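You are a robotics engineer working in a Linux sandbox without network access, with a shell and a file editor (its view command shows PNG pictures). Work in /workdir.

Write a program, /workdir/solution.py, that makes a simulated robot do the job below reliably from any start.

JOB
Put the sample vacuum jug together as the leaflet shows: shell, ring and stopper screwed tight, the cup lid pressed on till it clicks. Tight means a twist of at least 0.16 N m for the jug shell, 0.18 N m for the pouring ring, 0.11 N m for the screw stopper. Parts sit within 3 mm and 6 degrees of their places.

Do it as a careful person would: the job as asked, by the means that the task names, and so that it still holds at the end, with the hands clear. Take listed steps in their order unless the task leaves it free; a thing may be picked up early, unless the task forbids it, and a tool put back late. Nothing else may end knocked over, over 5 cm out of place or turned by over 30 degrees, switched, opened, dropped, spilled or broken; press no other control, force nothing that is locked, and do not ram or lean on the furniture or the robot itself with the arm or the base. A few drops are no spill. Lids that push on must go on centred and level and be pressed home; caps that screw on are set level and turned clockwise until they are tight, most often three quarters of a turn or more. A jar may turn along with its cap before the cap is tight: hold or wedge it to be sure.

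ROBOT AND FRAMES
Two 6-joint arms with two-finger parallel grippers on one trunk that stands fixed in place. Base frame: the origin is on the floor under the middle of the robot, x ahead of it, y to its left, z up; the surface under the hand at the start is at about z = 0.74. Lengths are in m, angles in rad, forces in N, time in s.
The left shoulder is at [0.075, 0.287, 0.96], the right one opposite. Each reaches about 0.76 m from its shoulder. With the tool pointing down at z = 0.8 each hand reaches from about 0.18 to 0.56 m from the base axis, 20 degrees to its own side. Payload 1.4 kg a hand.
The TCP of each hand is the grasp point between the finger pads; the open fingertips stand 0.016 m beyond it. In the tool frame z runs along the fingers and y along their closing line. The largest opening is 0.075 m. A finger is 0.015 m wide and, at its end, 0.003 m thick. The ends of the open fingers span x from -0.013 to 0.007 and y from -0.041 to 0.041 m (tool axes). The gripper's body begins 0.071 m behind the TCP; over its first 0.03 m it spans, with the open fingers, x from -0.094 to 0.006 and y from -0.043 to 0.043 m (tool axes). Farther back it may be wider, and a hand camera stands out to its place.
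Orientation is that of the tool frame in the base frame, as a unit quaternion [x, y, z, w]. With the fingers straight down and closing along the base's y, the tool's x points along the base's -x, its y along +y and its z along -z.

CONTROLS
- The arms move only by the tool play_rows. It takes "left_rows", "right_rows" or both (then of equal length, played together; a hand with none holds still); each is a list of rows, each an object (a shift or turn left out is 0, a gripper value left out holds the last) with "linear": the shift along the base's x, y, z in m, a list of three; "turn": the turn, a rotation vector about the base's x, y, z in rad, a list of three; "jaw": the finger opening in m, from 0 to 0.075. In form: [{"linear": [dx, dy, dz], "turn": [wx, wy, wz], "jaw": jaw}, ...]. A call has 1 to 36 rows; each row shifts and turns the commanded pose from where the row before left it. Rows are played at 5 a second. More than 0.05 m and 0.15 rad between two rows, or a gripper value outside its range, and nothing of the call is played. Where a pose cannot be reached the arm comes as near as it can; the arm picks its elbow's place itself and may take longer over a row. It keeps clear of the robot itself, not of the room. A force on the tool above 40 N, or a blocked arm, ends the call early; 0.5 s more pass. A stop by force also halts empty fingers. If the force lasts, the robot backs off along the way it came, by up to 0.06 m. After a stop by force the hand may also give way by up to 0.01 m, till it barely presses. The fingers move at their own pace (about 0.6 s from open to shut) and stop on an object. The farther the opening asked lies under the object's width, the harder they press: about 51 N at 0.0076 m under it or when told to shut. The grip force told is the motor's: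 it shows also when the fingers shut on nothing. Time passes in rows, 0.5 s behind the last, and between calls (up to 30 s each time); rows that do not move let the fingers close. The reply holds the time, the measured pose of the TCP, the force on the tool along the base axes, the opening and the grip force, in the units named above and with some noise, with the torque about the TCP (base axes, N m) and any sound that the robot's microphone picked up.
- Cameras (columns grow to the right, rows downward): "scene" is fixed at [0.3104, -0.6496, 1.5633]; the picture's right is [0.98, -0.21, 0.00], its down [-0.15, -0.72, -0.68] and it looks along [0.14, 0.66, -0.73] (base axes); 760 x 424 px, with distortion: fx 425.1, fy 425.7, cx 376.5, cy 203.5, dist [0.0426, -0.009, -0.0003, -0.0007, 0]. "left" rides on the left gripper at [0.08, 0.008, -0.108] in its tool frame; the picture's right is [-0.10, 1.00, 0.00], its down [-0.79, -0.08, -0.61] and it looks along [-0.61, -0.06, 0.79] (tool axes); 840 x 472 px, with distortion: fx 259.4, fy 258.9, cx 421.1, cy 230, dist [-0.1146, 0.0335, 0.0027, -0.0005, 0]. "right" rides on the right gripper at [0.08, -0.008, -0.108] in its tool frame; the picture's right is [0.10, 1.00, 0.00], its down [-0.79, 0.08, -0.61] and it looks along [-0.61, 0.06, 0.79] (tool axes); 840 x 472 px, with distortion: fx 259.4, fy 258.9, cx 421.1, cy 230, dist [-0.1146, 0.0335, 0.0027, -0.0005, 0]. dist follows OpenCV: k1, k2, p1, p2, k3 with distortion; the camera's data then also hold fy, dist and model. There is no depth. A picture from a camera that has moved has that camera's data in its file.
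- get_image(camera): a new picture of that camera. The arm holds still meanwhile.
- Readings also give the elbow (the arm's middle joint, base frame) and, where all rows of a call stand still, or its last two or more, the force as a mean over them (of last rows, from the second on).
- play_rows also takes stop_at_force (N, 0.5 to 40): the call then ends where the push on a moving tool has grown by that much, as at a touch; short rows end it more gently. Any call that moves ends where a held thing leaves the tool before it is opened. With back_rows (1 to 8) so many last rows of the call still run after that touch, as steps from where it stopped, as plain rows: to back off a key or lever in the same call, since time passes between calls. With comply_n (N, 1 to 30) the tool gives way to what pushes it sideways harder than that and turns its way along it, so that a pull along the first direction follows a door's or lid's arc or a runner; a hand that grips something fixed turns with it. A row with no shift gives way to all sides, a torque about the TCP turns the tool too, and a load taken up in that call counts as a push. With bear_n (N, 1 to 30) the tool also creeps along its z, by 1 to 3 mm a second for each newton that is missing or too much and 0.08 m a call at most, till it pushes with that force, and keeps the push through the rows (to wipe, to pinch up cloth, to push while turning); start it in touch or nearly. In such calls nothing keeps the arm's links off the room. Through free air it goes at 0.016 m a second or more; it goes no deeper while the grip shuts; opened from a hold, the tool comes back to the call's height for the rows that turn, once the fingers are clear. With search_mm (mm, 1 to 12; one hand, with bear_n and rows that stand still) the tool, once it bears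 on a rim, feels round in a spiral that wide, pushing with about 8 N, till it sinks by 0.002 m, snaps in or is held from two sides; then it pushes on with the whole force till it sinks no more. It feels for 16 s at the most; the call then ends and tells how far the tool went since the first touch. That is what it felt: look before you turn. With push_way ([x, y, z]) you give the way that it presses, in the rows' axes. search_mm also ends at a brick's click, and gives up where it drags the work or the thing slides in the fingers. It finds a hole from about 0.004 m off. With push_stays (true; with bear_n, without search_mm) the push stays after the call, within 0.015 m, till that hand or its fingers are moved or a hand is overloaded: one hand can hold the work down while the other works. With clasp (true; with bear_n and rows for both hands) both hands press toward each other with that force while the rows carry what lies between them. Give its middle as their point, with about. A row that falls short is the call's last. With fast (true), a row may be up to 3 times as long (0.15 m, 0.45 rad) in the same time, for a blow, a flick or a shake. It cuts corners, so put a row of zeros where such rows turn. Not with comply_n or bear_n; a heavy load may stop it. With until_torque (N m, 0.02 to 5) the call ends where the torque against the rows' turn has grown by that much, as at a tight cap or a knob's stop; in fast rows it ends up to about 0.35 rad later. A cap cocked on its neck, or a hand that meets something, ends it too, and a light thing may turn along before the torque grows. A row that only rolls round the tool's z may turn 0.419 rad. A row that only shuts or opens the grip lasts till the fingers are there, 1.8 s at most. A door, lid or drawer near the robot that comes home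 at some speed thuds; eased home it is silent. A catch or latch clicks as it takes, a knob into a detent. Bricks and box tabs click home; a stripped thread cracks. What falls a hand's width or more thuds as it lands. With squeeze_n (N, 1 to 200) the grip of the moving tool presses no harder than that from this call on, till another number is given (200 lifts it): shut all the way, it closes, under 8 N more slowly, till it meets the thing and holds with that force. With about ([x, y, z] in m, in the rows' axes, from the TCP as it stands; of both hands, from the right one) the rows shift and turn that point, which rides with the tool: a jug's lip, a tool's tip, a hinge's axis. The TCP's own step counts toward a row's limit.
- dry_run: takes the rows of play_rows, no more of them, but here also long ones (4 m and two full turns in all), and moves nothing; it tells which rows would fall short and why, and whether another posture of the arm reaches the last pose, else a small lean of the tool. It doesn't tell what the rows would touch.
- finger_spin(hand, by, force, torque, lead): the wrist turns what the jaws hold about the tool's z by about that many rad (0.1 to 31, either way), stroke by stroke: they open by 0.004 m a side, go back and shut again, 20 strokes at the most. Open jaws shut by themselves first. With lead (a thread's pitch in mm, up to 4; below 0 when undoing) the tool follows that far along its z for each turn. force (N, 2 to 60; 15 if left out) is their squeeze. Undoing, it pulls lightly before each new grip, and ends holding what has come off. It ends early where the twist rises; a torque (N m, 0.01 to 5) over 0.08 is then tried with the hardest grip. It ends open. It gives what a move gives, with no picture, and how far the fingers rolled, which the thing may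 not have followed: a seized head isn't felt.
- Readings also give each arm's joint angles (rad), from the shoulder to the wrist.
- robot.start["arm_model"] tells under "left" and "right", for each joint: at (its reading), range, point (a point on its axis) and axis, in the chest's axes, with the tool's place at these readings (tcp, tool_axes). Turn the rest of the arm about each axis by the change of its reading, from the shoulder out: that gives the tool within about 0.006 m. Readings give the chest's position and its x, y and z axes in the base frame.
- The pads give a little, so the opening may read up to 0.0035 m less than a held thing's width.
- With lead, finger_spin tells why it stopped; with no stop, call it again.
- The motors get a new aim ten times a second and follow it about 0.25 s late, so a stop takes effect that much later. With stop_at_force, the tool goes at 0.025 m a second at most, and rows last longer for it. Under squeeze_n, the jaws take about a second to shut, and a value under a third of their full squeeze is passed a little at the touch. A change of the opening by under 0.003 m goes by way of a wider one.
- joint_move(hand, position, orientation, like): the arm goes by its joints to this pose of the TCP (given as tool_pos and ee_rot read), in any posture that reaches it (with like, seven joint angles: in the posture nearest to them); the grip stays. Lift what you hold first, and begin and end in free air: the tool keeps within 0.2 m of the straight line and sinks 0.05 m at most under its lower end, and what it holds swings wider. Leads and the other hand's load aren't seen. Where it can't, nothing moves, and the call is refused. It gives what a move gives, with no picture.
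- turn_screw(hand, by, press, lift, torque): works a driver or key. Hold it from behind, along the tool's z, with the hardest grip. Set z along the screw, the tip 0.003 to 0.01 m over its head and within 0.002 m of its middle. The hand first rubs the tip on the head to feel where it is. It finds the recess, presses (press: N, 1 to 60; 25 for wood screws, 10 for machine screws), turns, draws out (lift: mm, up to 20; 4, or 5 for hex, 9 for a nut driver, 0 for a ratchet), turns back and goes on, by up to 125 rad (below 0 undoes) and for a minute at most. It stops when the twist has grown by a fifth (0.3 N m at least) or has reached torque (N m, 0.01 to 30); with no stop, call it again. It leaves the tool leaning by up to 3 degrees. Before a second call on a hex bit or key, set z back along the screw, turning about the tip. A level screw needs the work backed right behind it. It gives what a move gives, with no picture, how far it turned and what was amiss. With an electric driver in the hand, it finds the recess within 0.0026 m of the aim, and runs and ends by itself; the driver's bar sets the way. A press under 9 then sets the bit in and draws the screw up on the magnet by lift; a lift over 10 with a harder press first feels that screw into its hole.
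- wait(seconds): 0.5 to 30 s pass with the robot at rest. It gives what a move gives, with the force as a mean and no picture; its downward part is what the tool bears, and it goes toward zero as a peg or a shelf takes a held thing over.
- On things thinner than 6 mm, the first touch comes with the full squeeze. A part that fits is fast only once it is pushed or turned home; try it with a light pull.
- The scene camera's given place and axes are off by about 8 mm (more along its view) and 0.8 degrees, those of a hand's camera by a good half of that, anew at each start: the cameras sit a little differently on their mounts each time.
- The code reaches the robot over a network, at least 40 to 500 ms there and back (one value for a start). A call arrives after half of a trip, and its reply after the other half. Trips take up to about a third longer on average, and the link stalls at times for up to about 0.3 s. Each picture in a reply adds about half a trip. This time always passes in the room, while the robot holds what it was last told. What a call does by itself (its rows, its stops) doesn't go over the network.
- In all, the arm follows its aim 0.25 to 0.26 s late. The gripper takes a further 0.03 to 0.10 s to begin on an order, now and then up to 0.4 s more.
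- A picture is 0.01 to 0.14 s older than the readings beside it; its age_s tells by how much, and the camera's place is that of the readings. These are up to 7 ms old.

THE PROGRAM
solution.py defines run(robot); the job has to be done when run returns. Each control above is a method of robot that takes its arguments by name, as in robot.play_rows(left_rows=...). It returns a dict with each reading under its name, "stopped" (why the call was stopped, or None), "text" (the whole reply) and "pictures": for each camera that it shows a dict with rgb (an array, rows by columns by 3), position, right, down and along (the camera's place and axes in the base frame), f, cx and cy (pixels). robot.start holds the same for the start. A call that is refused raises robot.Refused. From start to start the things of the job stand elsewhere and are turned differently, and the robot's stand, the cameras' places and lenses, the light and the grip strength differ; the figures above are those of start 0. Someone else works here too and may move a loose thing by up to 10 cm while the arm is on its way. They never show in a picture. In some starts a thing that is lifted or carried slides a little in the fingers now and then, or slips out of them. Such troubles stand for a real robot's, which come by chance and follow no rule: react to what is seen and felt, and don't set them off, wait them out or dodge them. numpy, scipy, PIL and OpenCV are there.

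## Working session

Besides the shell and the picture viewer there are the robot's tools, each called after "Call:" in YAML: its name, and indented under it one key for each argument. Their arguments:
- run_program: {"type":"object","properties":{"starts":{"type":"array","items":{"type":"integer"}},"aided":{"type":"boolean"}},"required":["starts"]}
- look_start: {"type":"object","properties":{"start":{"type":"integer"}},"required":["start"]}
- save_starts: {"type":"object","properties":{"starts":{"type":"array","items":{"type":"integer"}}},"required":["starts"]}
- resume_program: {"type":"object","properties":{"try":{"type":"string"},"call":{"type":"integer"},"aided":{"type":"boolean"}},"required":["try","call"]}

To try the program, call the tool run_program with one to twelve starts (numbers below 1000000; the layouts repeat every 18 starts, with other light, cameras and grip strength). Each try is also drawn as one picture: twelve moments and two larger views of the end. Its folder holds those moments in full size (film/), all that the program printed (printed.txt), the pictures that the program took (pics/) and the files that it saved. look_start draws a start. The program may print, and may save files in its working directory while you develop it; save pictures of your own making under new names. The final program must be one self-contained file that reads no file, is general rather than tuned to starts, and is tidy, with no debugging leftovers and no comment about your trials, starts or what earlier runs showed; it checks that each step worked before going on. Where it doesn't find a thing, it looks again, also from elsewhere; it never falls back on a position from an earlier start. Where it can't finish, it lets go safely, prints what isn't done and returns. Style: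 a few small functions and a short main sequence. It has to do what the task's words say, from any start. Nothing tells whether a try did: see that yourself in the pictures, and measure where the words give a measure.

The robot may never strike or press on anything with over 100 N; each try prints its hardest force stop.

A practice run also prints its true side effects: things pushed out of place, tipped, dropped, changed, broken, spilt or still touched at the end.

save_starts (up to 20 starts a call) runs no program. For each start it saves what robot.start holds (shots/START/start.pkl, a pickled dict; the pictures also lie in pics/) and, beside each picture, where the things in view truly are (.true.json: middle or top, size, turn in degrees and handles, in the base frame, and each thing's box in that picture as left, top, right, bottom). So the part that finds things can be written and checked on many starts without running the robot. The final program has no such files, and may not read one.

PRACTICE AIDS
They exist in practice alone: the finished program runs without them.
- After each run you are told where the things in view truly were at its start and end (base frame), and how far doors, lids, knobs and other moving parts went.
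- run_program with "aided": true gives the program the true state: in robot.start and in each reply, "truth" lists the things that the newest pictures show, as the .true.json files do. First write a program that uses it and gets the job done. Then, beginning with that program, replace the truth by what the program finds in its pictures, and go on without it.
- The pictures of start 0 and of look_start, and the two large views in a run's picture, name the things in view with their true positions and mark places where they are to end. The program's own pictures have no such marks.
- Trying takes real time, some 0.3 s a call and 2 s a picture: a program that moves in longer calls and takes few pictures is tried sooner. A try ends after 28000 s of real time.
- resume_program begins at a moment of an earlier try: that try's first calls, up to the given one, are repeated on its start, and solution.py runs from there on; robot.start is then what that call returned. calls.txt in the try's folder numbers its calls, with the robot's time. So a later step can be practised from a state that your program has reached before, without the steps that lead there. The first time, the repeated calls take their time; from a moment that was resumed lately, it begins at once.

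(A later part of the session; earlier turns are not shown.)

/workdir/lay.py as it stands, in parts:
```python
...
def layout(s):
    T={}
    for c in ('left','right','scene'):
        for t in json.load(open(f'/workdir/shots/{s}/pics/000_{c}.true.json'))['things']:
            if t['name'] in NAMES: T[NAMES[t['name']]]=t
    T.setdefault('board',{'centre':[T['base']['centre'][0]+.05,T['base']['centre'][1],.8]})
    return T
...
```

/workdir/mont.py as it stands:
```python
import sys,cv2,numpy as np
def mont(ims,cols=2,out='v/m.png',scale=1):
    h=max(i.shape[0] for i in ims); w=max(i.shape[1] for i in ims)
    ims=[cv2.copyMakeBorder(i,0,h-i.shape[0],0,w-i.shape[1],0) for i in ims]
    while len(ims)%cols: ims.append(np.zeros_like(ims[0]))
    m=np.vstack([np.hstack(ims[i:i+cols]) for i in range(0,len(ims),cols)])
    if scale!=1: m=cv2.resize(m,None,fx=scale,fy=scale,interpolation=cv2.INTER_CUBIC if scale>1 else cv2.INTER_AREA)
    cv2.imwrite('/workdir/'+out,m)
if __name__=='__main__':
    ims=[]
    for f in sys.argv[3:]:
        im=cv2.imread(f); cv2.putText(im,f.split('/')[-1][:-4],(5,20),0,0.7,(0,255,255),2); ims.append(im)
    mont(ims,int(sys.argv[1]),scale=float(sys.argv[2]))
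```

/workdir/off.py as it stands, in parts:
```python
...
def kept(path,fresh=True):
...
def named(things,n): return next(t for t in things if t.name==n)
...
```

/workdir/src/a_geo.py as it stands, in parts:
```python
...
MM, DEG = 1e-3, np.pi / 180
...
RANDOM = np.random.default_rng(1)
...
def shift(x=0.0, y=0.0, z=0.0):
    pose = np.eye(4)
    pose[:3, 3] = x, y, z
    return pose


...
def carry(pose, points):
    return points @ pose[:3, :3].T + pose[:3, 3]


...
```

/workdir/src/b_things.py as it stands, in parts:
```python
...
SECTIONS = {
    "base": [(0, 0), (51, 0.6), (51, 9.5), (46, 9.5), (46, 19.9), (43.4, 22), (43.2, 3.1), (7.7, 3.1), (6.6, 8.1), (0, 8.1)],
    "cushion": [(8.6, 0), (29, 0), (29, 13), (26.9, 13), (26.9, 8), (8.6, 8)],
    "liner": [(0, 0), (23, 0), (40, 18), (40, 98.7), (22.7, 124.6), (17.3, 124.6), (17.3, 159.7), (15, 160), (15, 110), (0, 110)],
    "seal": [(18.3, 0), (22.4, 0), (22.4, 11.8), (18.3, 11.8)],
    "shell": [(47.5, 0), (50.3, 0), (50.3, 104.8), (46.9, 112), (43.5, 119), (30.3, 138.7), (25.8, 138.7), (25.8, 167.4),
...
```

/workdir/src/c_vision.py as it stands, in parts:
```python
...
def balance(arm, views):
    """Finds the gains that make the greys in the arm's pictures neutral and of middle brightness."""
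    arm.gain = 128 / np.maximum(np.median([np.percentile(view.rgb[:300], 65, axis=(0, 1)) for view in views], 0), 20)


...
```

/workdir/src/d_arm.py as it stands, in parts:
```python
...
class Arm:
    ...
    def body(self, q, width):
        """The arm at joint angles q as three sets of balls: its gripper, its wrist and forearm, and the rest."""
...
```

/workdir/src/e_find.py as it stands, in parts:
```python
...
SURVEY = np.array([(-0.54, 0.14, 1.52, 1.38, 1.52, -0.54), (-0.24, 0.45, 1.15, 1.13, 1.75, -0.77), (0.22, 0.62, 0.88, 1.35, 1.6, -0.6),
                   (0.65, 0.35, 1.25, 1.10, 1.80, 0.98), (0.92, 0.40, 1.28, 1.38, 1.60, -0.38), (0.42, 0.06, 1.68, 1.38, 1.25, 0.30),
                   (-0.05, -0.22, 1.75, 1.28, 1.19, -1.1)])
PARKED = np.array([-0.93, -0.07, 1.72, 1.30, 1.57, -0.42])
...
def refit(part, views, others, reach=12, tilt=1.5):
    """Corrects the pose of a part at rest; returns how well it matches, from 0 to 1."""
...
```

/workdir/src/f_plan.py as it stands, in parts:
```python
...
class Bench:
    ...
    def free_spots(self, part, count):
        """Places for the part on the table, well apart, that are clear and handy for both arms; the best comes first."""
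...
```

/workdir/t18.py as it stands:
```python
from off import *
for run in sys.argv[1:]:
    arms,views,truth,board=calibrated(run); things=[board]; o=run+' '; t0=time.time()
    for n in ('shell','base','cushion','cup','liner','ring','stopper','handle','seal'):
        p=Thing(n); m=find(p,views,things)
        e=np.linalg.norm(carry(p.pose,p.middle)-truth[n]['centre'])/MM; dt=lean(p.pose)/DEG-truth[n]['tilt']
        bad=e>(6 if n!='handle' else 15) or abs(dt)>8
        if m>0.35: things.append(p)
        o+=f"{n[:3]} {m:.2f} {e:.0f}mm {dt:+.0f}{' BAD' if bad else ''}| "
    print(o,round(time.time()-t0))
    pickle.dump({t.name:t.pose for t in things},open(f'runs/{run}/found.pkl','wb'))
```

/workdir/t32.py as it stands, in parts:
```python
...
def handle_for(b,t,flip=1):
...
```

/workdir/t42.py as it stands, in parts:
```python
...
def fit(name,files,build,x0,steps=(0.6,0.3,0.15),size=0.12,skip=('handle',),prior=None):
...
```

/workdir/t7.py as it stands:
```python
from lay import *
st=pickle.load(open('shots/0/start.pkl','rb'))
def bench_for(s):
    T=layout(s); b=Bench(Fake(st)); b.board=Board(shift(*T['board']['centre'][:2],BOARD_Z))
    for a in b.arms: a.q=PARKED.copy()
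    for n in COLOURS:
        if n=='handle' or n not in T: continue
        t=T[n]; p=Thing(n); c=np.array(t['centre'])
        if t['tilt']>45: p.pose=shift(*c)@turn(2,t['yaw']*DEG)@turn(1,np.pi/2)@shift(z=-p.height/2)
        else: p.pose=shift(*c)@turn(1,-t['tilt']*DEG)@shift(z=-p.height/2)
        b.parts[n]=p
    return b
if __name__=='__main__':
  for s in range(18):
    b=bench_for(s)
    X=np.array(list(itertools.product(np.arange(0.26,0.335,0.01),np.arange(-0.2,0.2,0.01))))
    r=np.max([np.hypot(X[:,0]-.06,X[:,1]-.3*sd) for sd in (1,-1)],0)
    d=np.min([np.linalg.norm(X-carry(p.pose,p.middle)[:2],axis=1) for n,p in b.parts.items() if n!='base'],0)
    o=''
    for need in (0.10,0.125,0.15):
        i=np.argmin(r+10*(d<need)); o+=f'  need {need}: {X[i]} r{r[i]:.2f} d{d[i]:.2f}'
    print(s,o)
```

View /workdir/v/m.png

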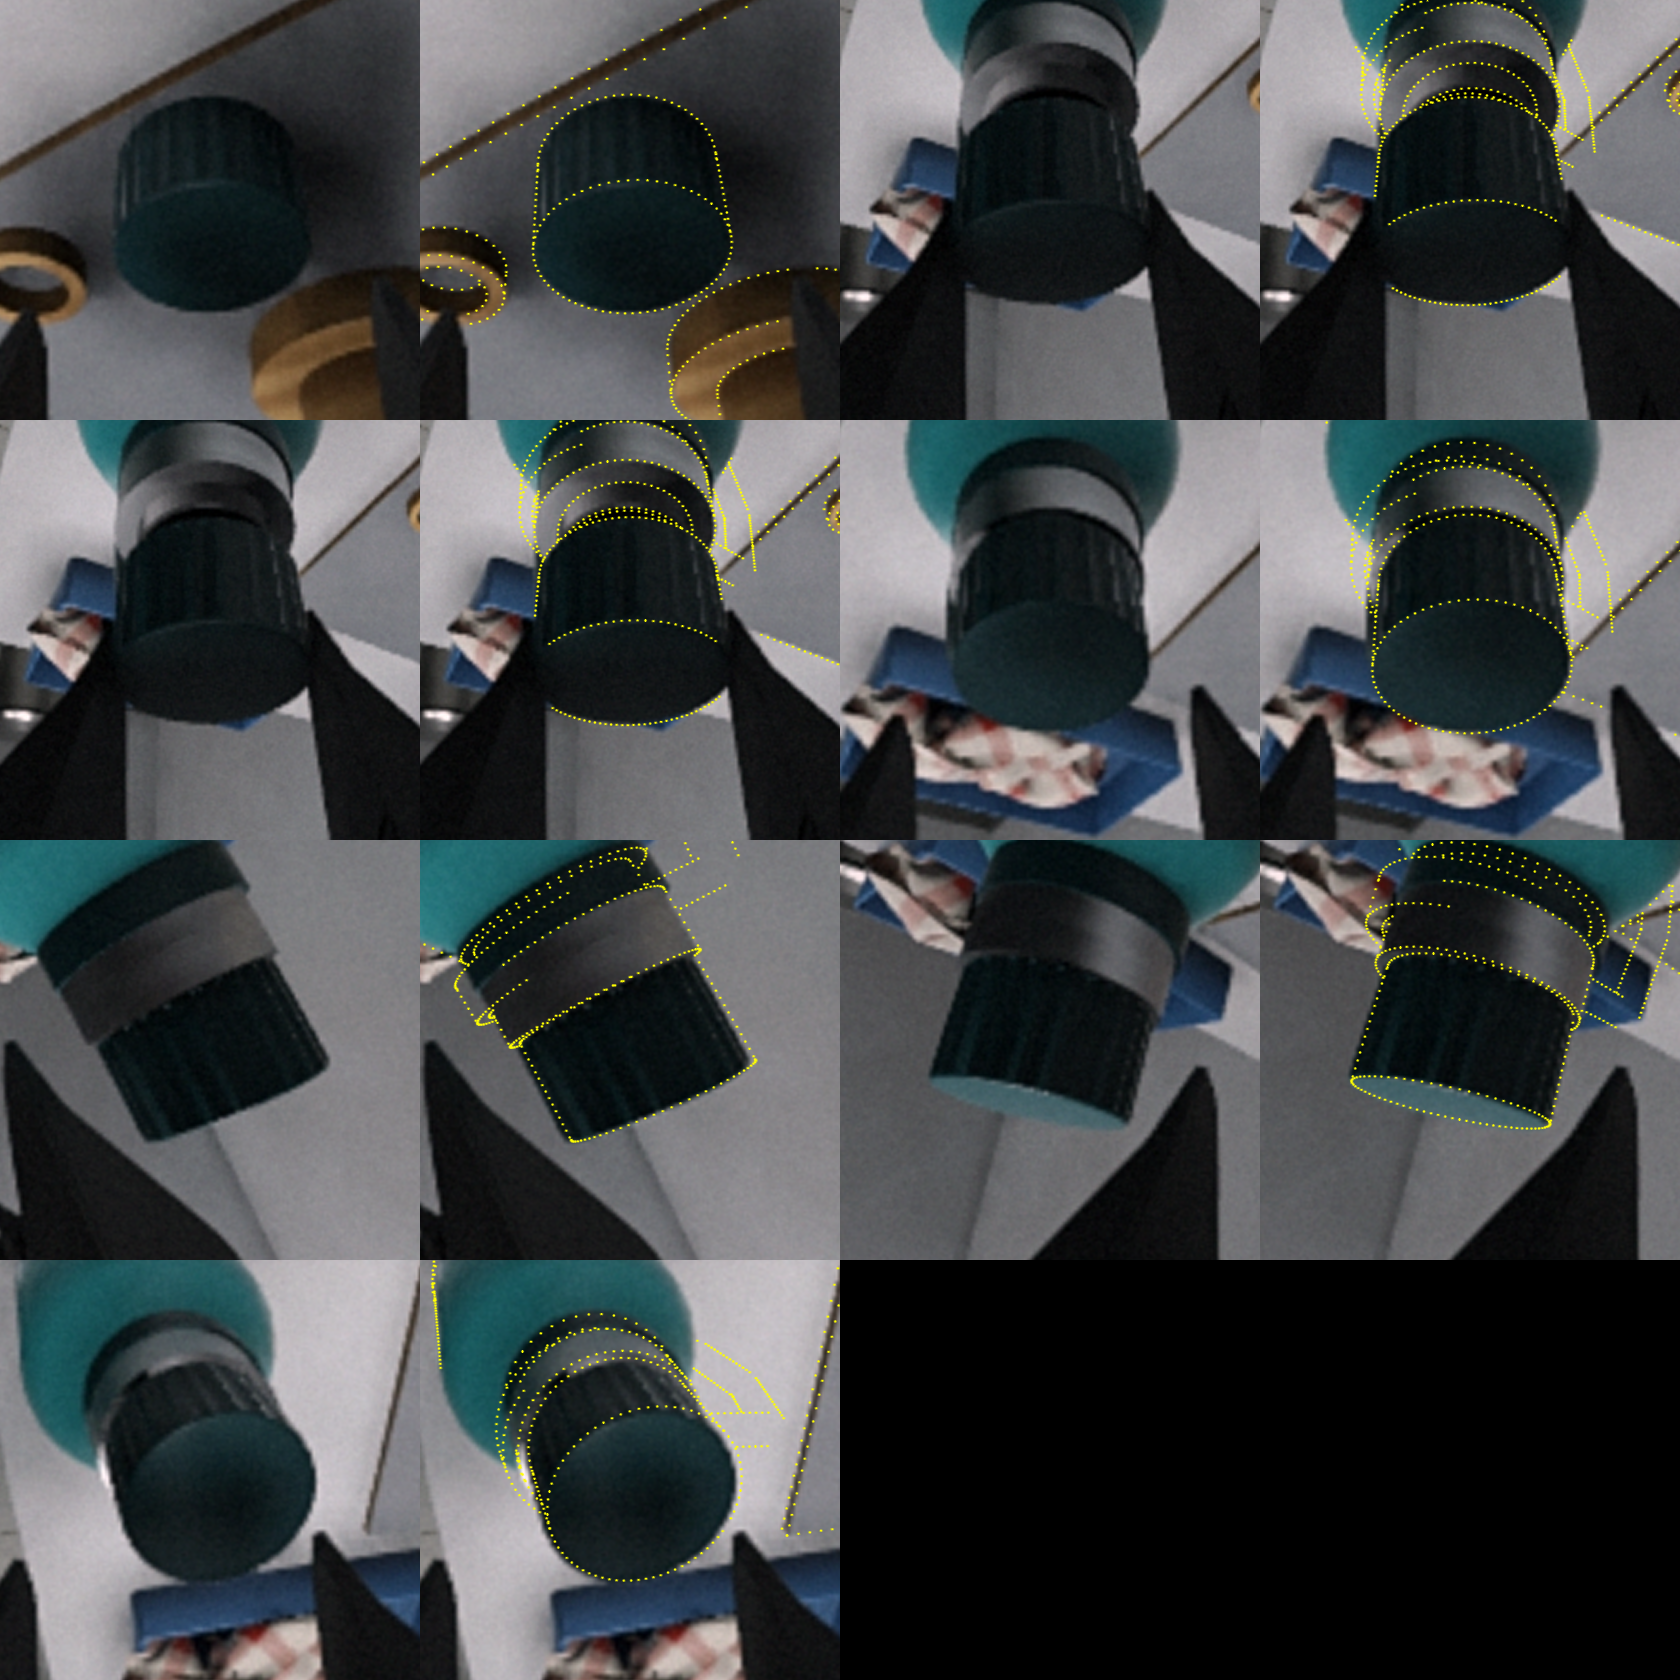

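```bash
cd /workdir && cat > t46.py <<'E'
from t42 import *
K='runs/013_start25/keep/'
def build(x):
    SECTIONS['cup']=[(23,0),(x[0],0),(x[1],x[2]),(0,34),(0,31),(23,31)]
fit('cup',[K+f+'.pkl' for f in ('907_hover_cup','921_measure_cup','923_measure_cup','929_measure_cup','978_done_cup','980_end','982_end','984_end')],build,[27,27,34],size=0.09)
E
OMP_NUM_THREADS=1 python3 t46.py; grep -h "closed" runs/010_start25/out.txt | cut -c1-80; cat t37.py; cat lay.py | head -30
```

```text
0.6 [-0.015  0.85  -0.245] 0.8 0
0.58 [0.738 0.705 0.186] 1.4 0
0.63 [-1.102  1.593 -0.201] 0.9 1
0.54 [0.129 2.349 0.723] 0.1 0
0.57 [0.3   1.719 0.491] 1.0 0
0.71 [-1.734  2.831  0.357] 0.1 0
0.57 [-1.462  4.613  1.356] 0.3 0
0.67 [-0.964  0.947  0.705] 0.8 0
[27.45, 27.15, 33.25] 5.05621924584479
0.62 [0.415 0.719 0.028] 0.6 0
0.57 [0.829 0.907 0.857] 1.6 0
0.72 [-0.741  1.077  0.116] 1.0 1
0.63 [0.418 1.885 1.069] 0.3 0
0.6 [0.674 1.128 0.577] 0.9 0
0.67 [-1.614  2.572  1.14 ] 0.7 0
0.58 [-0.375  2.089  1.89 ] 0.1 0
0.67 [-0.68   0.366  0.591] 0.8 0
[47]  closed 0.0066 58.6 [ 3.622 -0.368  2.948 -0.687 -0.011 -0.256] [-0.28  0.2
[78]  closed 0.0552 58.8 [2.38  0.742 2.194 0.649 0.53  0.159] [-0.41 -0.74  3.5
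[122]  closed 0.0352 58.4 [-0.67  -0.084 -1.218  0.074 -0.114 -0.04 ] [-1.62 -0.
[162]  closed 0.0429 59.2 [-1.042 -0.024  0.525 -0.041  0.488 -0.005] [-0.13 -0.
[208]  closed 0.0513 58.8 [ 1.218  0.645  0.038  0.051 -0.128 -0.009] [0.35 0.24
from t32 import *
import off
off.log=lambda *a: print('   ',*a) if a[0]=='plan' else None
for spec in sys.argv[1:]:
    s,n=spec.split(':'); s=int(s)
    b=bench_for(s); T=layout(s); b.parts['handle']=handle_for(b,T['handle'],int(np.sign(T['handle']['yaw'])))
    if s==11: b.parts['handle'].pose=np.load('handle_004_start11.npy')
    base=b.parts['base']; base.pose=shift(*b.free_spots(base,1)[0]); b.jug.append(base)
    for k in list(SEATS)[:list(SEATS).index(n)]: p=b.parts[k]; p.pose=shift(*seat_of(b,p)[:3,3]); b.jug.append(p)
    def pick(bench,part,g): print('  pick',part.name,g.arm.name,'tilt',round(180-lean(part.pose@inverse(g.grip))/DEG),'w',g.width,'leeway',round(b.leeway(g,part,part.pose,HOVER,.012),3)); g.arm.held=part
    def set_down(bench,arm,goal): print('  down',carry(goal,arm.held.middle),round(lean(goal)/DEG)); arm.held.pose=goal
    off.pick=pick; off.set_down=set_down
    t0=time.time(); print(spec); p=b.parts[n]
    try: way=fetch(b,p,spun(seat_of(b,p)),headroom(b,p))
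    except Trouble as e: print('  TROUBLE',e)
    print('  time',round(time.time()-t0),flush=True)
from off import *
import json
def layout(s):
    T={}
    for c in ('left','right','scene'):
        for t in json.load(open(f'/workdir/shots/{s}/pics/000_{c}.true.json'))['things']:
            if t['name'] in NAMES: T[NAMES[t['name']]]=t
    T.setdefault('board',{'centre':[T['base']['centre'][0]+.05,T['base']['centre'][1],.8]})
    return T
if __name__=='__main__':
  for s in range(18):
    T=layout(s); o=f'{s:2d} '
    for n in ('base','cushion','liner','seal','shell','handle','ring','stopper','cup'):
        if n not in T: o+=f'{n[:3]} ?   '; continue
        x,y,_=T[n]['centre']; r=min(np.hypot(x-.06,y-.3),np.hypot(x-.06,y+.3))
        o+=f"{n[:3]}({x*100:.0f},{y*100:.0f})r{r*100:.0f}"+(f"t{T[n]['tilt']}" if T[n]['tilt'] else '')+(f"y{T[n]['yaw']:.0f}" if n=='handle' or T[n]['tilt']>45 else '')+' '
    print(o)
```

```bash
cd /workdir && sed -i 's/"cup": \[(24, 0).*/"cup": [(23, 0), (27.3, 0), (27.1, 33.4), (0, 34), (0, 31), (23, 31)],/' src/b_things.py; for r in 008 009 010; do echo $r; grep -n -i "base\|closed\|grasp" runs/${r}_start25/out.txt | head -12 | cut -c1-190; done; cat t32.py | head -40
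cat > t47.py <<'E'
from t32 import *
b=bench_for(0)
for arm in b.arms[:1]:
    qs=[PARKED,*SURVEY,PARKED]
    for a,c in zip(qs,qs[1:]):
        low=[]
        for q in np.linspace(a,c,12):
            g,f,r=arm.body(q,0.075); m=np.vstack([g,f]); i=(m[:,2]-m[:,3]).argmin(); low.append((m[i,2]-m[i,3],*m[i,:2]))
        print(np.round(min(low),3),'end',np.round(low[-1],3))
for s in range(18):
    b=bench_for(s); T=layout(s)
    if 'handle' in T:
        try: b.parts['handle']=handle_for(b,T['handle'],int(np.sign(T['handle']['yaw'])))
        except Exception as e: pass
    spot=b.free_spots(b.parts['base'],1)[0]
    print(s,spot,{n:int(np.linalg.norm(carry(p.pose,p.middle)[:2]-spot[:2])/MM) for n,p in b.parts.items() if np.linalg.norm(carry(p.pose,p.middle)[:2]-spot[:2])<0.2})
E
python3 t47.py
```

```text
008
3:[32]   find base True 11287 [0.56 0.56 0.56 0.55]
12:[32] base 0.54 [ 0.147  0.168 -0.5  ] lean 0.0/0 age 7
26:[46] base 0.15 0.14977904054540897 0.21693780993943315
27:[48] base 0.4 0.1388973143113588 0.4233275907874827
28:[50] base 0.7 0.13889248141934296 0.7143349959204084
29:[52] base 1.0 0.14116967910843822 0.9821712316132687
30:[54] base 1.3 0.14732889115277042 1.2679494683124117
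009
2:[34] pick base match 0.5456296253707161 moved [-1.536  1.061  0.513  0.549  0.12   0.   ] off truth [-1.367  1.126  0.265] lean 0.6/0 age 0
3:[43]  at grasp [ 0.145 -0.164  0.693  0.222 -0.21  -0.107] [-0.9  0.6 -0.5] [-0.627  0.592 -1.525  0.156  0.453  0.043]
4:[44]  closed 0.0015 59.0 [-0.544 -0.162 -1.092  0.219 -0.326 -0.107] [-0.86 -0.31  0.18]
10:[58] base 0.5788187023648833 [-2.634  1.206  4.695] lean 0.6/0 age 0
11:[59] checkpoint base
14:[72]  at grasp [-1.052 -0.586 -1.191 -0.393  1.491  0.009] [1.9 0.3 3.1] [-7.917 -1.709 -8.326  0.     0.     0.   ]
15:[73]  closed 0.0552 59.1 [-0.445 -1.24  -0.683 -0.7    1.447  0.053] [0.23 0.2  2.21]
17:[77]  align {'cushion': 0.46, 'base': 0.45} part [-0.022  0.211  0.301 -0.158 -0.038 -0.003] target [-0.375 -0.498  4.713 -0.153  0.141 -0.   ]
19:[83]  align {'cushion': 0.3, 'base': 0.48} part [-0.23   0.513  0.363 -0.171 -0.102 -0.002] target [-0.279  0.395  0.41  -0.456  0.062 -0.   ]
27:[98]  align {'cushion': 0.21, 'base': 0.48} part [ 0.119 -0.11  -0.658  0.977  0.763 -0.007] target [ 0.285 -1.039 -0.65  -0.121  0.019 -0.   ]
33:[113]  at grasp [-0.106 -0.005  0.204 -0.043  0.12   0.094] [-0.8 -0.3 -0.1] [-0.334  0.55  -3.18  -0.293  0.392  0.246]
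34:[114]  closed 0.0354 58.7 [-0.364 -0.769  1.907  0.13  -0.087  0.016] [-0.1   0.02 -0.14]
010
3:[32]   find base True 11264 [0.6  0.59 0.6  0.6 ]
12:[32] base 0.57 [ 1.832 -0.359  0.   ] lean 0.0/0 age 7
22:[34] pick base match 0.5809994173628412 moved [-0.96   0.602  0.358  0.147 -0.034  0.   ] off truth [0.865 0.215 0.358] lean 0.2/0 age 0
23:[46]  at grasp [ 4.746 -0.438  3.929 -0.532 -0.184 -0.301] [-1.1 -0.4 -0.7] [-1.084 -2.322 -2.268  0.241  0.083  0.226]
24:[47]  closed 0.0066 58.6 [ 3.622 -0.368  2.948 -0.687 -0.011 -0.256] [-0.28  0.27  1.72]
29:[62] base 0.5408344039786128 [-0.667  1.001  1.616] lean 0.1/0 age 0
30:[63] checkpoint base
33:[77]  at grasp [ 2.258 -0.25   2.311  0.551  0.635  0.261] [-1.5 -0.4  2.5] [-11.303   0.932 -12.712   0.187   1.88    0.383]
34:[78]  closed 0.0552 58.8 [2.38  0.742 2.194 0.649 0.53  0.159] [-0.41 -0.74  3.59]
36:[83]  align {'cushion': 0.38, 'base': 0.42} part [-0.153 -0.015 -0.191 -0.38   0.365  0.004] target [-0.259  0.593  2.321 -0.07  -0.032  0.   ]
38:[86]  align {'cushion': 0.3, 'base': 0.37} part [-0.443  0.753  0.41   0.26   0.217 -0.001] target [ 0.176 -0.34  -0.314 -0.276 -0.063 -0.   ]
57:[103]  align {'cushion': 0.24, 'base': 0.42} part [-0.061  0.264 -0.252  0.969  0.49  -0.005] target [ 1.408 -1.892 -0.934  0.174  0.091  0.   ]
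from t7 import *
def rest(p,b):
    pts=carry(p.pose,p.skin); p.pose[2,3]+=(b.board.floor(pts)-pts[:,2]).max()
def handle_for(b,t,flip=1):
    p=Thing('handle')
    if t['tilt']<60: R=turn(2,t['yaw']*DEG)@turn(1,-43.7*DEG)
    else:
        R=turn(2,t['yaw']*DEG)@turn(0,flip*np.pi/2)
        best=None
        for a in np.arange(0,30,1.):
            for c in np.arange(-20,20,1.):
                M=R@turn(2,-flip*a*DEG)@turn(0,c*DEG); z=carry(M,p.skin)[:,2]; h=carry(M,np.array([.035,0,-.015]))[2]-z.min()
                if best is None or h<best[0]: best=(h,M)
        R=best[1]
    p.pose=shift(*t['centre'])@R@shift(*-p.middle); rest(p,b); return p
def desc(b,part,res):
    if res is None: return 'NONE'
    g,goal=res
    return f"{g.arm.name[0]}{180-lean(part.pose@inverse(g.grip))/DEG:.0f}/{180-lean(goal@inverse(g.grip))/DEG:.0f}"+('t' if g.width<.02 and part.name=='handle' else '')
COST=[0]
def log(*a):
    if a[0]=='plan': COST[0]=a[-1]
if __name__=='__main__':
  import off; off.log=log
  for s in map(int,sys.argv[1:]):
    b=bench_for(s); T=layout(s); b.parts['handle']=handle_for(b,T['handle'],int(np.sign(T["handle"]["yaw"]))); t0=time.time()
    base=b.parts['base']; spots=b.free_spots(base,1); res=b.plan(base,base.pose,spun(shift(*spots[0])))
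    o=f"{s} {spots[0][:2]} base {desc(b,base,res)} c{COST[0]:.1f}"; base.pose=shift(*spots[0]); b.jug.append(base)
    for n in SEATS:
        p=b.parts[n]; res=b.plan(p,p.pose,spun(seat_of(b,p)),headroom(b,p)); o+=f" {n[:3]} {desc(b,p,res)} c{COST[0]:.1f}"
        p.pose=res[1] if res else seat_of(b,p); b.jug.append(p)
    print(o,f'{time.time()-t0:.0f}s',flush=True)
[0.998 0.299 0.424] end [0.998 0.299 0.424]
[0.994 0.415 0.443] end [0.994 0.461 0.438]
[0.988 0.475 0.208] end [0.988 0.475 0.208]
[0.988 0.475 0.208] end [1.003 0.4   0.069]
[0.973 0.251 0.027] end [0.973 0.251 0.027]
[0.973 0.251 0.027] end [0.985 0.269 0.171]
[0.985 0.269 0.171] end [1.03  0.292 0.269]
[0.999 0.214 0.482] end [0.999 0.214 0.482]
0 [0.26 0.05 0.74] {'cushion': 120, 'seal': 114, 'cup': 170}
1 [ 0.26 -0.01  0.74] {'seal': 119, 'ring': 149}
2 [0.27 0.07 0.74] {'seal': 128}
3 [0.27 0.   0.74] {}
4 [0.27 0.   0.74] {'stopper': 151}
5 [0.27 0.   0.74] {'seal': 143}
6 [0.27 0.   0.74] {'cushion': 143, 'seal': 182}
7 [0.27 0.   0.74] {}
8 [0.26 0.02 0.74] {'cushion': 129}
9 [ 0.27 -0.04  0.74] {'seal': 127}
10 [0.27 0.   0.74] {'cushion': 192, 'ring': 177}
11 [0.27 0.   0.74] {}
12 [0.27 0.   0.74] {'seal': 135}
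13 [0.26 0.   0.74] {'seal': 122, 'cup': 184}
14 [0.27 0.07 0.74] {'cushion': 185, 'seal': 127}
15 [0.27 0.11 0.74] {'cushion': 133}
16 [0.27 0.   0.74] {'ring': 175}
17 [0.26 0.   0.74] {'cushion': 130}
```

```bash
cd /workdir && cat t30.py; python3 t30.py 010_start25 34 48; echo; python3 t30.py 010_start25 65 79; echo; python3 t30.py 012_start25 39 52;  echo; python3 t30.py 013_start25 125 138
```

```text
from off import *
run=sys.argv[1]; lo,hi=int(sys.argv[2]),int(sys.argv[3])
start,calls=pickle.load(open(f'runs/{run}/rec.pkl','rb'))
cmd={h:links(SIDE[h],np.delete(start[h+'_joint angles'],2))[-1] for h in SIDE}
for h in SIDE: cmd[h][:3,3]=start[h+'_tool_pos']
prev={h:None for h in SIDE}
for n,(name,k,r) in enumerate(calls,1):
    if name!='play_rows': continue
    for h in SIDE:
        rows=k.get(h+'_rows')
        if not rows: continue
        c0=cmd[h]
        for row in rows: cmd[h]=nudged(cmd[h],np.r_[row.get('linear',[0,0,0]),row.get('turn',[0,0,0])].astype(float))
        T=links(SIDE[h],np.delete(r[h+'_joint angles'],2))[-1]; T[:3,3]=r[h+'_tool_pos']
        q=joints_for(SIDE[h],T); qc=joints_for(SIDE[h],cmd[h])
        if prev[h] is not None and lo<=n<=hi:
            print(n,h[0],len(rows),'dc',np.round(gap(c0,cmd[h])[:3]/MM,1),'dx',np.round(gap(prev[h][1],T)[:3]/MM,1),'dq',np.round((q-prev[h][0])/DEG,2)[:5],'lag',np.round((qc-q)/DEG,2)[:5])
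        prev[h]=q,T
35 l 2 dc [ -1.    0.5 -24.6] dx [  1.7   0.8 -23.8] dq [-0.14  2.37  2.01 -4.79 -0.15] lag [ 0.1   0.21  0.41 -0.44  0.52]
36 l 1 dc [-0.8  0.3 -2. ] dx [-0.6  0.4 -1.1] dq [ 0.19  0.13  0.05 -0.01  0.75] lag [-0.03  0.22  0.62 -0.71  0.1 ]
37 l 1 dc [-0.4  0.  -1.3] dx [-0.7  0.2 -1.8] dq [-0.02  0.14  0.18 -0.19  0.04] lag [-0.01  0.14  0.67 -0.81  0.06]
38 l 2 dc [ -0.   0. -25.] dx [ -0.2   0.3 -24.4] dq [-0.04  2.72  1.51 -4.24 -0.02] lag [ 0.02  0.32  0.54 -0.85  0.07]
39 l 1 dc [ 0.2 -0.3 -0.5] dx [ 0.5 -0.1  0.1] dq [ 0.01 -0.06  0.16 -0.32  0.01] lag [ 0.05  0.48  0.34 -0.58  0.08]
40 l 1 dc [-0.2 -0.2 -0.6] dx [0. 0. 0.] dq [ 0.   -0.07  0.17 -0.21  0.  ] lag [ 0.08  0.59  0.26 -0.49  0.09]
41 l 1 dc [-0.2 -0.2 -0.6] dx [ 0.8 -0.5  0.1] dq [ 0.08  0.1  -0.19  0.03  0.04] lag [ 0.03  0.53  0.53 -0.64  0.06]
42 l 1 dc [-0.7  0.1 -0.7] dx [-0.1  0.5  0. ] dq [-0.06  0.05 -0.13  0.18 -0.03] lag [ 0.08  0.43  0.93 -1.04  0.09]
43 l 1 dc [-0.6 -0.2 -0.7] dx [ 0.9 -0.7 -0.2] dq [ 0.09 -0.02  0.19 -0.5   0.04] lag [ 0.02  0.42  0.97 -0.74  0.06]
44 l 1 dc [-1.3  0.2 -0.5] dx [ 0.7  2.1 -0.7] dq [-0.26 -0.1   0.54 -0.97 -0.04] lag [ 0.26  0.36  0.88 -0.06  0.09]
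45 l 1 dc [-1.8 -1.1 -0.1] dx [-5.1 -0.8 -3.3] dq [ 0.22 -0.1   0.9  -0.1   0.36] lag [ 0.19  0.16  0.57 -0.21 -0.22]
46 l 1 dc [ 1.6 -0.7  2.1] dx [-2.2 -0.6 -0.8] dq [ 0.08  0.05 -0.05  0.59  0.03] lag [ 0.19  0.14 -0.02 -0.19 -0.22]
47 l 1 dc [0. 0. 0.] dx [ 1.1 -0.1  1. ] dq [ 0.07 -0.03 -0.16  0.01  0.15] lag [ 0.12  0.17  0.14 -0.2  -0.37]
48 l 5 dc [ 3.1 -0.3 52.7] dx [-2.5 -0.4 43.8] dq [ 0.05 -4.44 -3.9   9.65 -0.03] lag [ 0.11 -0.56 -0.49 -0.15 -0.34]

66 l 2 dc [ -0.2  -1.2 -25.2] dx [  0.8  -0.6 -23.6] dq [ 0.31  2.74  1.21 -3.66  0.56] lag [ 0.37  0.08  0.67 -0.75  0.49]
67 l 1 dc [-0.5 -1.4 -2. ] dx [ 0.2 -1.8 -1.6] dq [ 0.2   0.03  0.39 -0.53 -0.03] lag [ 0.33  0.1   0.73 -0.72  0.58]
68 l 1 dc [-0.6 -0.3 -1. ] dx [-0.7 -0.8 -1.7] dq [ 0.32 -0.05  0.56 -0.63  0.82] lag [ 0.12  0.18  0.34 -0.23  0.11]
69 l 2 dc [ -0.    0.1 -25. ] dx [  1.6  -0.3 -20.2] dq [ 0.06  2.41  1.13 -3.89 -0.09] lag [ 0.05  0.78  0.48 -0.61  0.19]
70 l 1 dc [-1.2  0.5 -3. ] dx [ 0.   0.1 -1.3] dq [-0.11  0.05  0.3  -0.53 -0.28] lag [ 0.01  1.15  0.11 -0.07  0.35]
71 l 1 dc [-1.2  0.4 -2.2] dx [ 0.4  1.1 -0.2] dq [-0.24  0.19 -0.31  0.17 -0.38] lag [0.18 1.36 0.15 0.11 0.79]
72 l 1 dc [-1.5 -0.3 -2. ] dx [ 1.2 -0.9  0.7] dq [ 0.17  0.15 -0.5   0.48  0.07] lag [ 0.09  1.49  0.59 -0.13  1.02]
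73 l 1 dc [-2.3  0.3 -2.5] dx [ 0.3  0.8 -0.7] dq [-0.22  0.07  0.1  -0.35 -0.38] lag [0.29 1.6  0.74 0.15 1.65]
74 l 1 dc [-2.6 -0.1 -2.1] dx [ 0.  -2.9 -2. ] dq [ 0.16 -0.02  0.64 -0.79 -0.54] lag [0.04 1.46 0.99 0.22 2.16]
75 l 1 dc [-2.6  1.8 -0.8] dx [-1.5  2.1 -0.5] dq [-0.33 -0.13  0.39 -0.33 -0.15] lag [0.04 1.36 1.24 0.15 2.2 ]
76 l 1 dc [-1.7  0.5 -0.5] dx [-4.5  1.  -2.9] dq [-0.09 -0.06  0.79 -0.26  0.54] lag [0.   1.24 0.93 0.12 1.63]
77 l 1 dc [ 1.3 -0.2  1.5] dx [-0.2 -0.1 -0.1] dq [ 0.    0.04 -0.09  0.16  0.  ] lag [0.09 1.21 0.58 0.39 1.65]
78 l 1 dc [0. 0. 0.] dx [-0.1 -1.   0.1] dq [ 0.1  -0.01 -0.04  0.16  0.02] lag [-0.02  1.22  0.62  0.22  1.63]
79 l 5 dc [ 1.6 -0.5 51.6] dx [-10.3  -0.5  34.6] dq [ 0.06 -4.06 -2.6   9.41  1.11] lag [ 0.05 -0.64  0.04 -0.09  0.56]

40 r 2 dc [  7.8   1.5 -23. ] dx [  5.    2.6 -25.6] dq [-0.07  4.28 -2.13 -1.29 -0.13] lag [-0.02  0.58 -0.95  0.39  0.31]
41 r 1 dc [ 1.3 -0.  -0.8] dx [ 0.5 -0.2 -1.3] dq [-0.01  0.26 -0.17 -0.03  0.11] lag [-0.09  0.66 -1.23  0.53  0.18]
42 r 2 dc [  7.3   1.7 -23.8] dx [  6.5   1.5 -23.4] dq [-0.21  3.86 -1.8  -2.11  0.02] lag [-0.13  0.92 -1.7   0.76  0.09]
43 r 1 dc [ 1.4  0.3 -0.2] dx [3.8 1.7 0.5] dq [-0.05  0.58 -1.17  0.12 -0.01] lag [-0.13  0.72 -1.23  0.95  0.09]
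44 r 1 dc [-1.1 -0.9 -0.6] dx [0.2 0.  0.5] dq [-0.01 -0.19  0.3  -0.28 -0.  ] lag [-0.15  0.62 -0.8   0.79  0.08]
45 r 1 dc [-1.2 -0.9 -1. ] dx [-0.7 -0.7 -1.9] dq [-0.03  0.11  0.21 -0.15 -0.01] lag [-0.13  0.23 -0.21  0.42  0.09]
46 r 1 dc [-0.7 -0.4  0.3] dx [-0.1  0.   0.2] dq [ 0.01 -0.36  0.75 -0.73  0.  ] lag [-0.14  0.35 -0.55  0.99  0.09]
47 r 1 dc [-0.7 -0.4  0.1] dx [ 0.  -0.3  0.6] dq [-0.03 -0.42  0.76 -0.69 -0.01] lag [-0.11  0.55 -0.91  1.49  0.09]
48 r 1 dc [-0.7 -0.2 -0.3] dx [-0.2  0.  -0.4] dq [ 0.01  0.1  -0.13  0.15  0.  ] lag [-0.1   0.3  -0.41  1.12  0.1 ]
49 r 1 dc [-0.6 -0.2 -0.1] dx [ 0.  -0.1  0. ] dq [-0.01 -0.07  0.14 -0.14 -0.  ] lag [-0.08  0.22 -0.25  1.11  0.1 ]
50 r 1 dc [-0.6 -0.2 -0.1] dx [-0.2  0.2  0. ] dq [ 0.03 -0.17  0.38 -0.38  0.01] lag [-0.09  0.26 -0.35  1.34  0.1 ]
51 r 1 dc [0. 0. 0.] dx [-0.7 -0.6 -0.8] dq [0.02 0.08 0.   0.14 0.12] lag [-0.11  0.18 -0.35  1.2  -0.02]
52 r 5 dc [ 0.3 -0.2 50. ] dx [-6.  -3.8 40.9] dq [-0.03 -3.94 -2.61  8.27 -0.01] lag [-0.12 -0.31 -1.19  0.8  -0.03]

126 l 2 dc [  7.7  -2.5 -23.5] dx [  8.   -4.  -22.5] dq [-0.17  3.47 -0.06 -4.1  -0.29] lag [-0.25  0.57 -1.07 -0.41 -0.07]
127 l 1 dc [ 0.7  1.3 -1. ] dx [ 0.4  2.2 -1.3] dq [-0.27  0.19 -0.07  0.17 -0.02] lag [-0.11  0.64 -1.25 -0.36  0.08]
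128 l 2 dc [  8.5  -4.2 -23.1] dx [  6.9  -2.4 -23.9] dq [-0.16  4.28 -1.54 -2.33  0.  ] lag [-0.02  0.67 -1.48 -0.58  0.05]
129 l 1 dc [ 1.5 -1.3  0.4] dx [ 3.2 -2.4  0.3] dq [ 0.06  0.41 -0.72 -0.15  0.  ] lag [-0.04  0.59 -1.47 -0.05  0.07]
130 l 1 dc [-0.6  0.3  0.2] dx [0.2 0.3 0.2] dq [-0.04  0.02 -0.11  0.14  0.01] lag [ 0.01  0.41 -1.13 -0.27  0.06]
131 l 1 dc [-0.7  0.1  0.1] dx [-0.3 -0.4  0. ] dq [ 0.06 -0.01  0.02 -0.01  0.  ] lag [-0.02  0.29 -0.91 -0.36  0.07]
132 l 1 dc [-0.5  0.4  0.1] dx [-0.4  1.  -0.5] dq [-0.08 -0.03  0.15 -0.01 -0.01] lag [ 0.05  0.18 -0.83 -0.45  0.08]
133 l 1 dc [-0.3 -0.3  0.4] dx [-0.8 -0.4 -0.6] dq [0.09 0.05 0.03 0.03 0.01] lag [ 0.01  0.07 -0.85 -0.43  0.08]
134 l 1 dc [ 0.3 -0.   0.8] dx [-0.5  0.2  0. ] dq [ 0.01 -0.02  0.01  0.12  0.  ] lag [-0.02  0.05 -0.99 -0.38  0.07]
135 l 1 dc [ 0.6 -0.2  0.8] dx [ 0.1  0.1 -0.1] dq [-0.02  0.02 -0.01 -0.01 -0.01] lag [-0.02  0.06 -1.24 -0.15  0.07]
136 l 1 dc [ 0.5 -0.2  0.8] dx [ 0.5 -0.2  1. ] dq [-0.01  0.07 -0.42  0.46 -0.  ] lag [-0.02  0.01 -1.08 -0.38  0.07]
137 l 1 dc [0. 0. 0.] dx [ 0.1 -0.3  0.8] dq [ 0.05 -0.08 -0.04  0.06  0.03] lag [-0.07  0.1  -1.04 -0.44  0.04]
138 l 5 dc [ 0.1  0.4 50. ] dx [-1.5  1.8 46. ] dq [-0.1  -4.62 -3.57  8.7   0.01] lag [-0.02 -0.08 -1.53 -0.3   0.02]
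```

```bash
cd /workdir && cat > t48.py <<'E'
from off import *
import glob
sv,_,_=kept('runs/010_start25/keep/032_survey.pkl')
for f in sorted(glob.glob('runs/01[023]*/keep/*hover*')):
    views,things,truth=kept(f); n=f.split('_')[-1][:-4]; p=named(things,n); v=views[0]
    balance(v.arm,[w for w in sv if w.arm.name==v.arm.name])
    m0=refit(p,views,things); good=p.pose; rows=[]
    for d in (5,8,12,16,20,25,30,40,50,70):
        for k in range(5):
            a=RANDOM.uniform(0,6.3); p.pose=shift(d*MM*np.cos(a),d*MM*np.sin(a))@good; v.wobble[:]=0
            m=refit(p,views,things); rows.append((d,m,np.linalg.norm(carry(p.pose,p.middle)-carry(good,p.middle))/MM))
    r=np.array(rows); bad=r[:,2]>3
    print(n,round(m0,2),'good',np.round([r[~bad,1].min(),r[~bad,0].max()],2),'false: first d',r[bad,0].min(),'top',[(round(m,2),int(e)) for d,m,e in sorted(r[bad].tolist(),key=lambda x:-x[1])[:5]],flush=True)
E
(OMP_NUM_THREADS=1 python3 t48.py > /tmp/a.txt 2>&1 &  OMP_NUM_THREADS=1 python3 t18.py 004_start0 004_start11 004_start14 004_start7 005_start20 010_start25 > /tmp/b.txt 2>&1; wait); cat /tmp/a.txt /tmp/b.txt
```

```text
base 0.5 good [ 0.5 12. ] false: first d 8.0 top [(0.34, 13), (0.33, 13), (0.31, 5), (0.31, 11), (0.31, 11)]
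cushion 0.49 good [ 0.29 12.  ] false: first d 12.0 top [(0.37, 5), (0.24, 5), (0.2, 8), (0.19, 7), (0.19, 7)]
liner 0.47 good [ 0.4 12. ] false: first d 12.0 top [(0.4, 4), (0.4, 4), (0.35, 4), (0.3, 43), (0.25, 38)]
seal 0.61 good [0.6 8. ] false: first d 12.0 top [(0.27, 5), (0.26, 6), (0.24, 4), (0.24, 6), (0.23, 6)]
shell 0.55 good [ 0.22 16.  ] false: first d 12.0 top [(0.37, 3), (0.36, 3), (0.18, 10), (0.16, 14), (0.13, 15)]
handle 0.6 good [ 0.6 12. ] false: first d 12.0 top [(0.34, 3), (0.31, 4), (0.24, 14), (0.24, 14), (0.23, 16)]
ring 0.54 good [ 0.53 12.  ] false: first d 12.0 top [(0.18, 6), (0.17, 20), (0.17, 19), (0.17, 16), (0.16, 8)]
stopper 0.56 good [ 0.57 12.  ] false: first d 12.0 top [(0.19, 44), (0.18, 9), (0.18, 10), (0.18, 8), (0.17, 12)]
cup 0.51 good [ 0.51 16.  ] false: first d 12.0 top [(0.16, 26), (0.15, 14), (0.14, 14), (0.12, 12), (0.12, 18)]
004_start0 she 0.65 3mm +0| bas 0.63 3mm +1| cus 0.70 3mm +0| cup 0.92 2mm +0| lin 0.61 1mm +1| rin 0.70 1mm +1| sto 0.80 3mm +1| han 0.69 2mm -0| sea 0.83 1mm +0|  47
004_start11 she 0.60 2mm +0| bas 0.63 1mm +0| cus 0.69 1mm +1| cup 0.89 2mm +0| lin 0.52 1mm +1| rin 0.56 0mm +1| sto 0.70 2mm +2| han 0.70 1mm +0| sea 0.85 1mm +1|  46
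004_start14 she 0.69 2mm +0| bas 0.59 2mm +0| cus 0.70 2mm +0| cup 0.91 2mm +1| lin 0.61 1mm +1| rin 0.51 1mm +1| sto 0.80 2mm +1| han 0.73 2mm -0| sea 0.75 1mm +1|  48
004_start7 she 0.71 2mm +0| bas 0.65 2mm +0| cus 0.77 2mm +0| cup 0.90 1mm +1| lin 0.64 2mm +1| rin 0.77 1mm +0| sto 0.76 2mm +1| han 0.77 2mm -1| sea 0.86 2mm +1|  55
005_start20 she 0.68 2mm +0| bas 0.59 2mm +1| cus 0.69 1mm +0| cup 0.84 3mm +0| lin 0.60 1mm +1| rin 0.73 2mm -0| sto 0.74 2mm +0| han 0.66 1mm -0| sea 0.84 2mm +1|  50
010_start25 she 0.70 673mm +0 BAD| bas 0.59 398mm +0 BAD| cus 0.77 506mm +1 BAD| cup 0.89 0mm +1| lin 0.61 514mm +1 BAD| rin 0.76 1mm +1| sto 0.76 2mm +2| han 0.76 34mm -47 BAD| sea 0.85 302mm +0 BAD|  49
```

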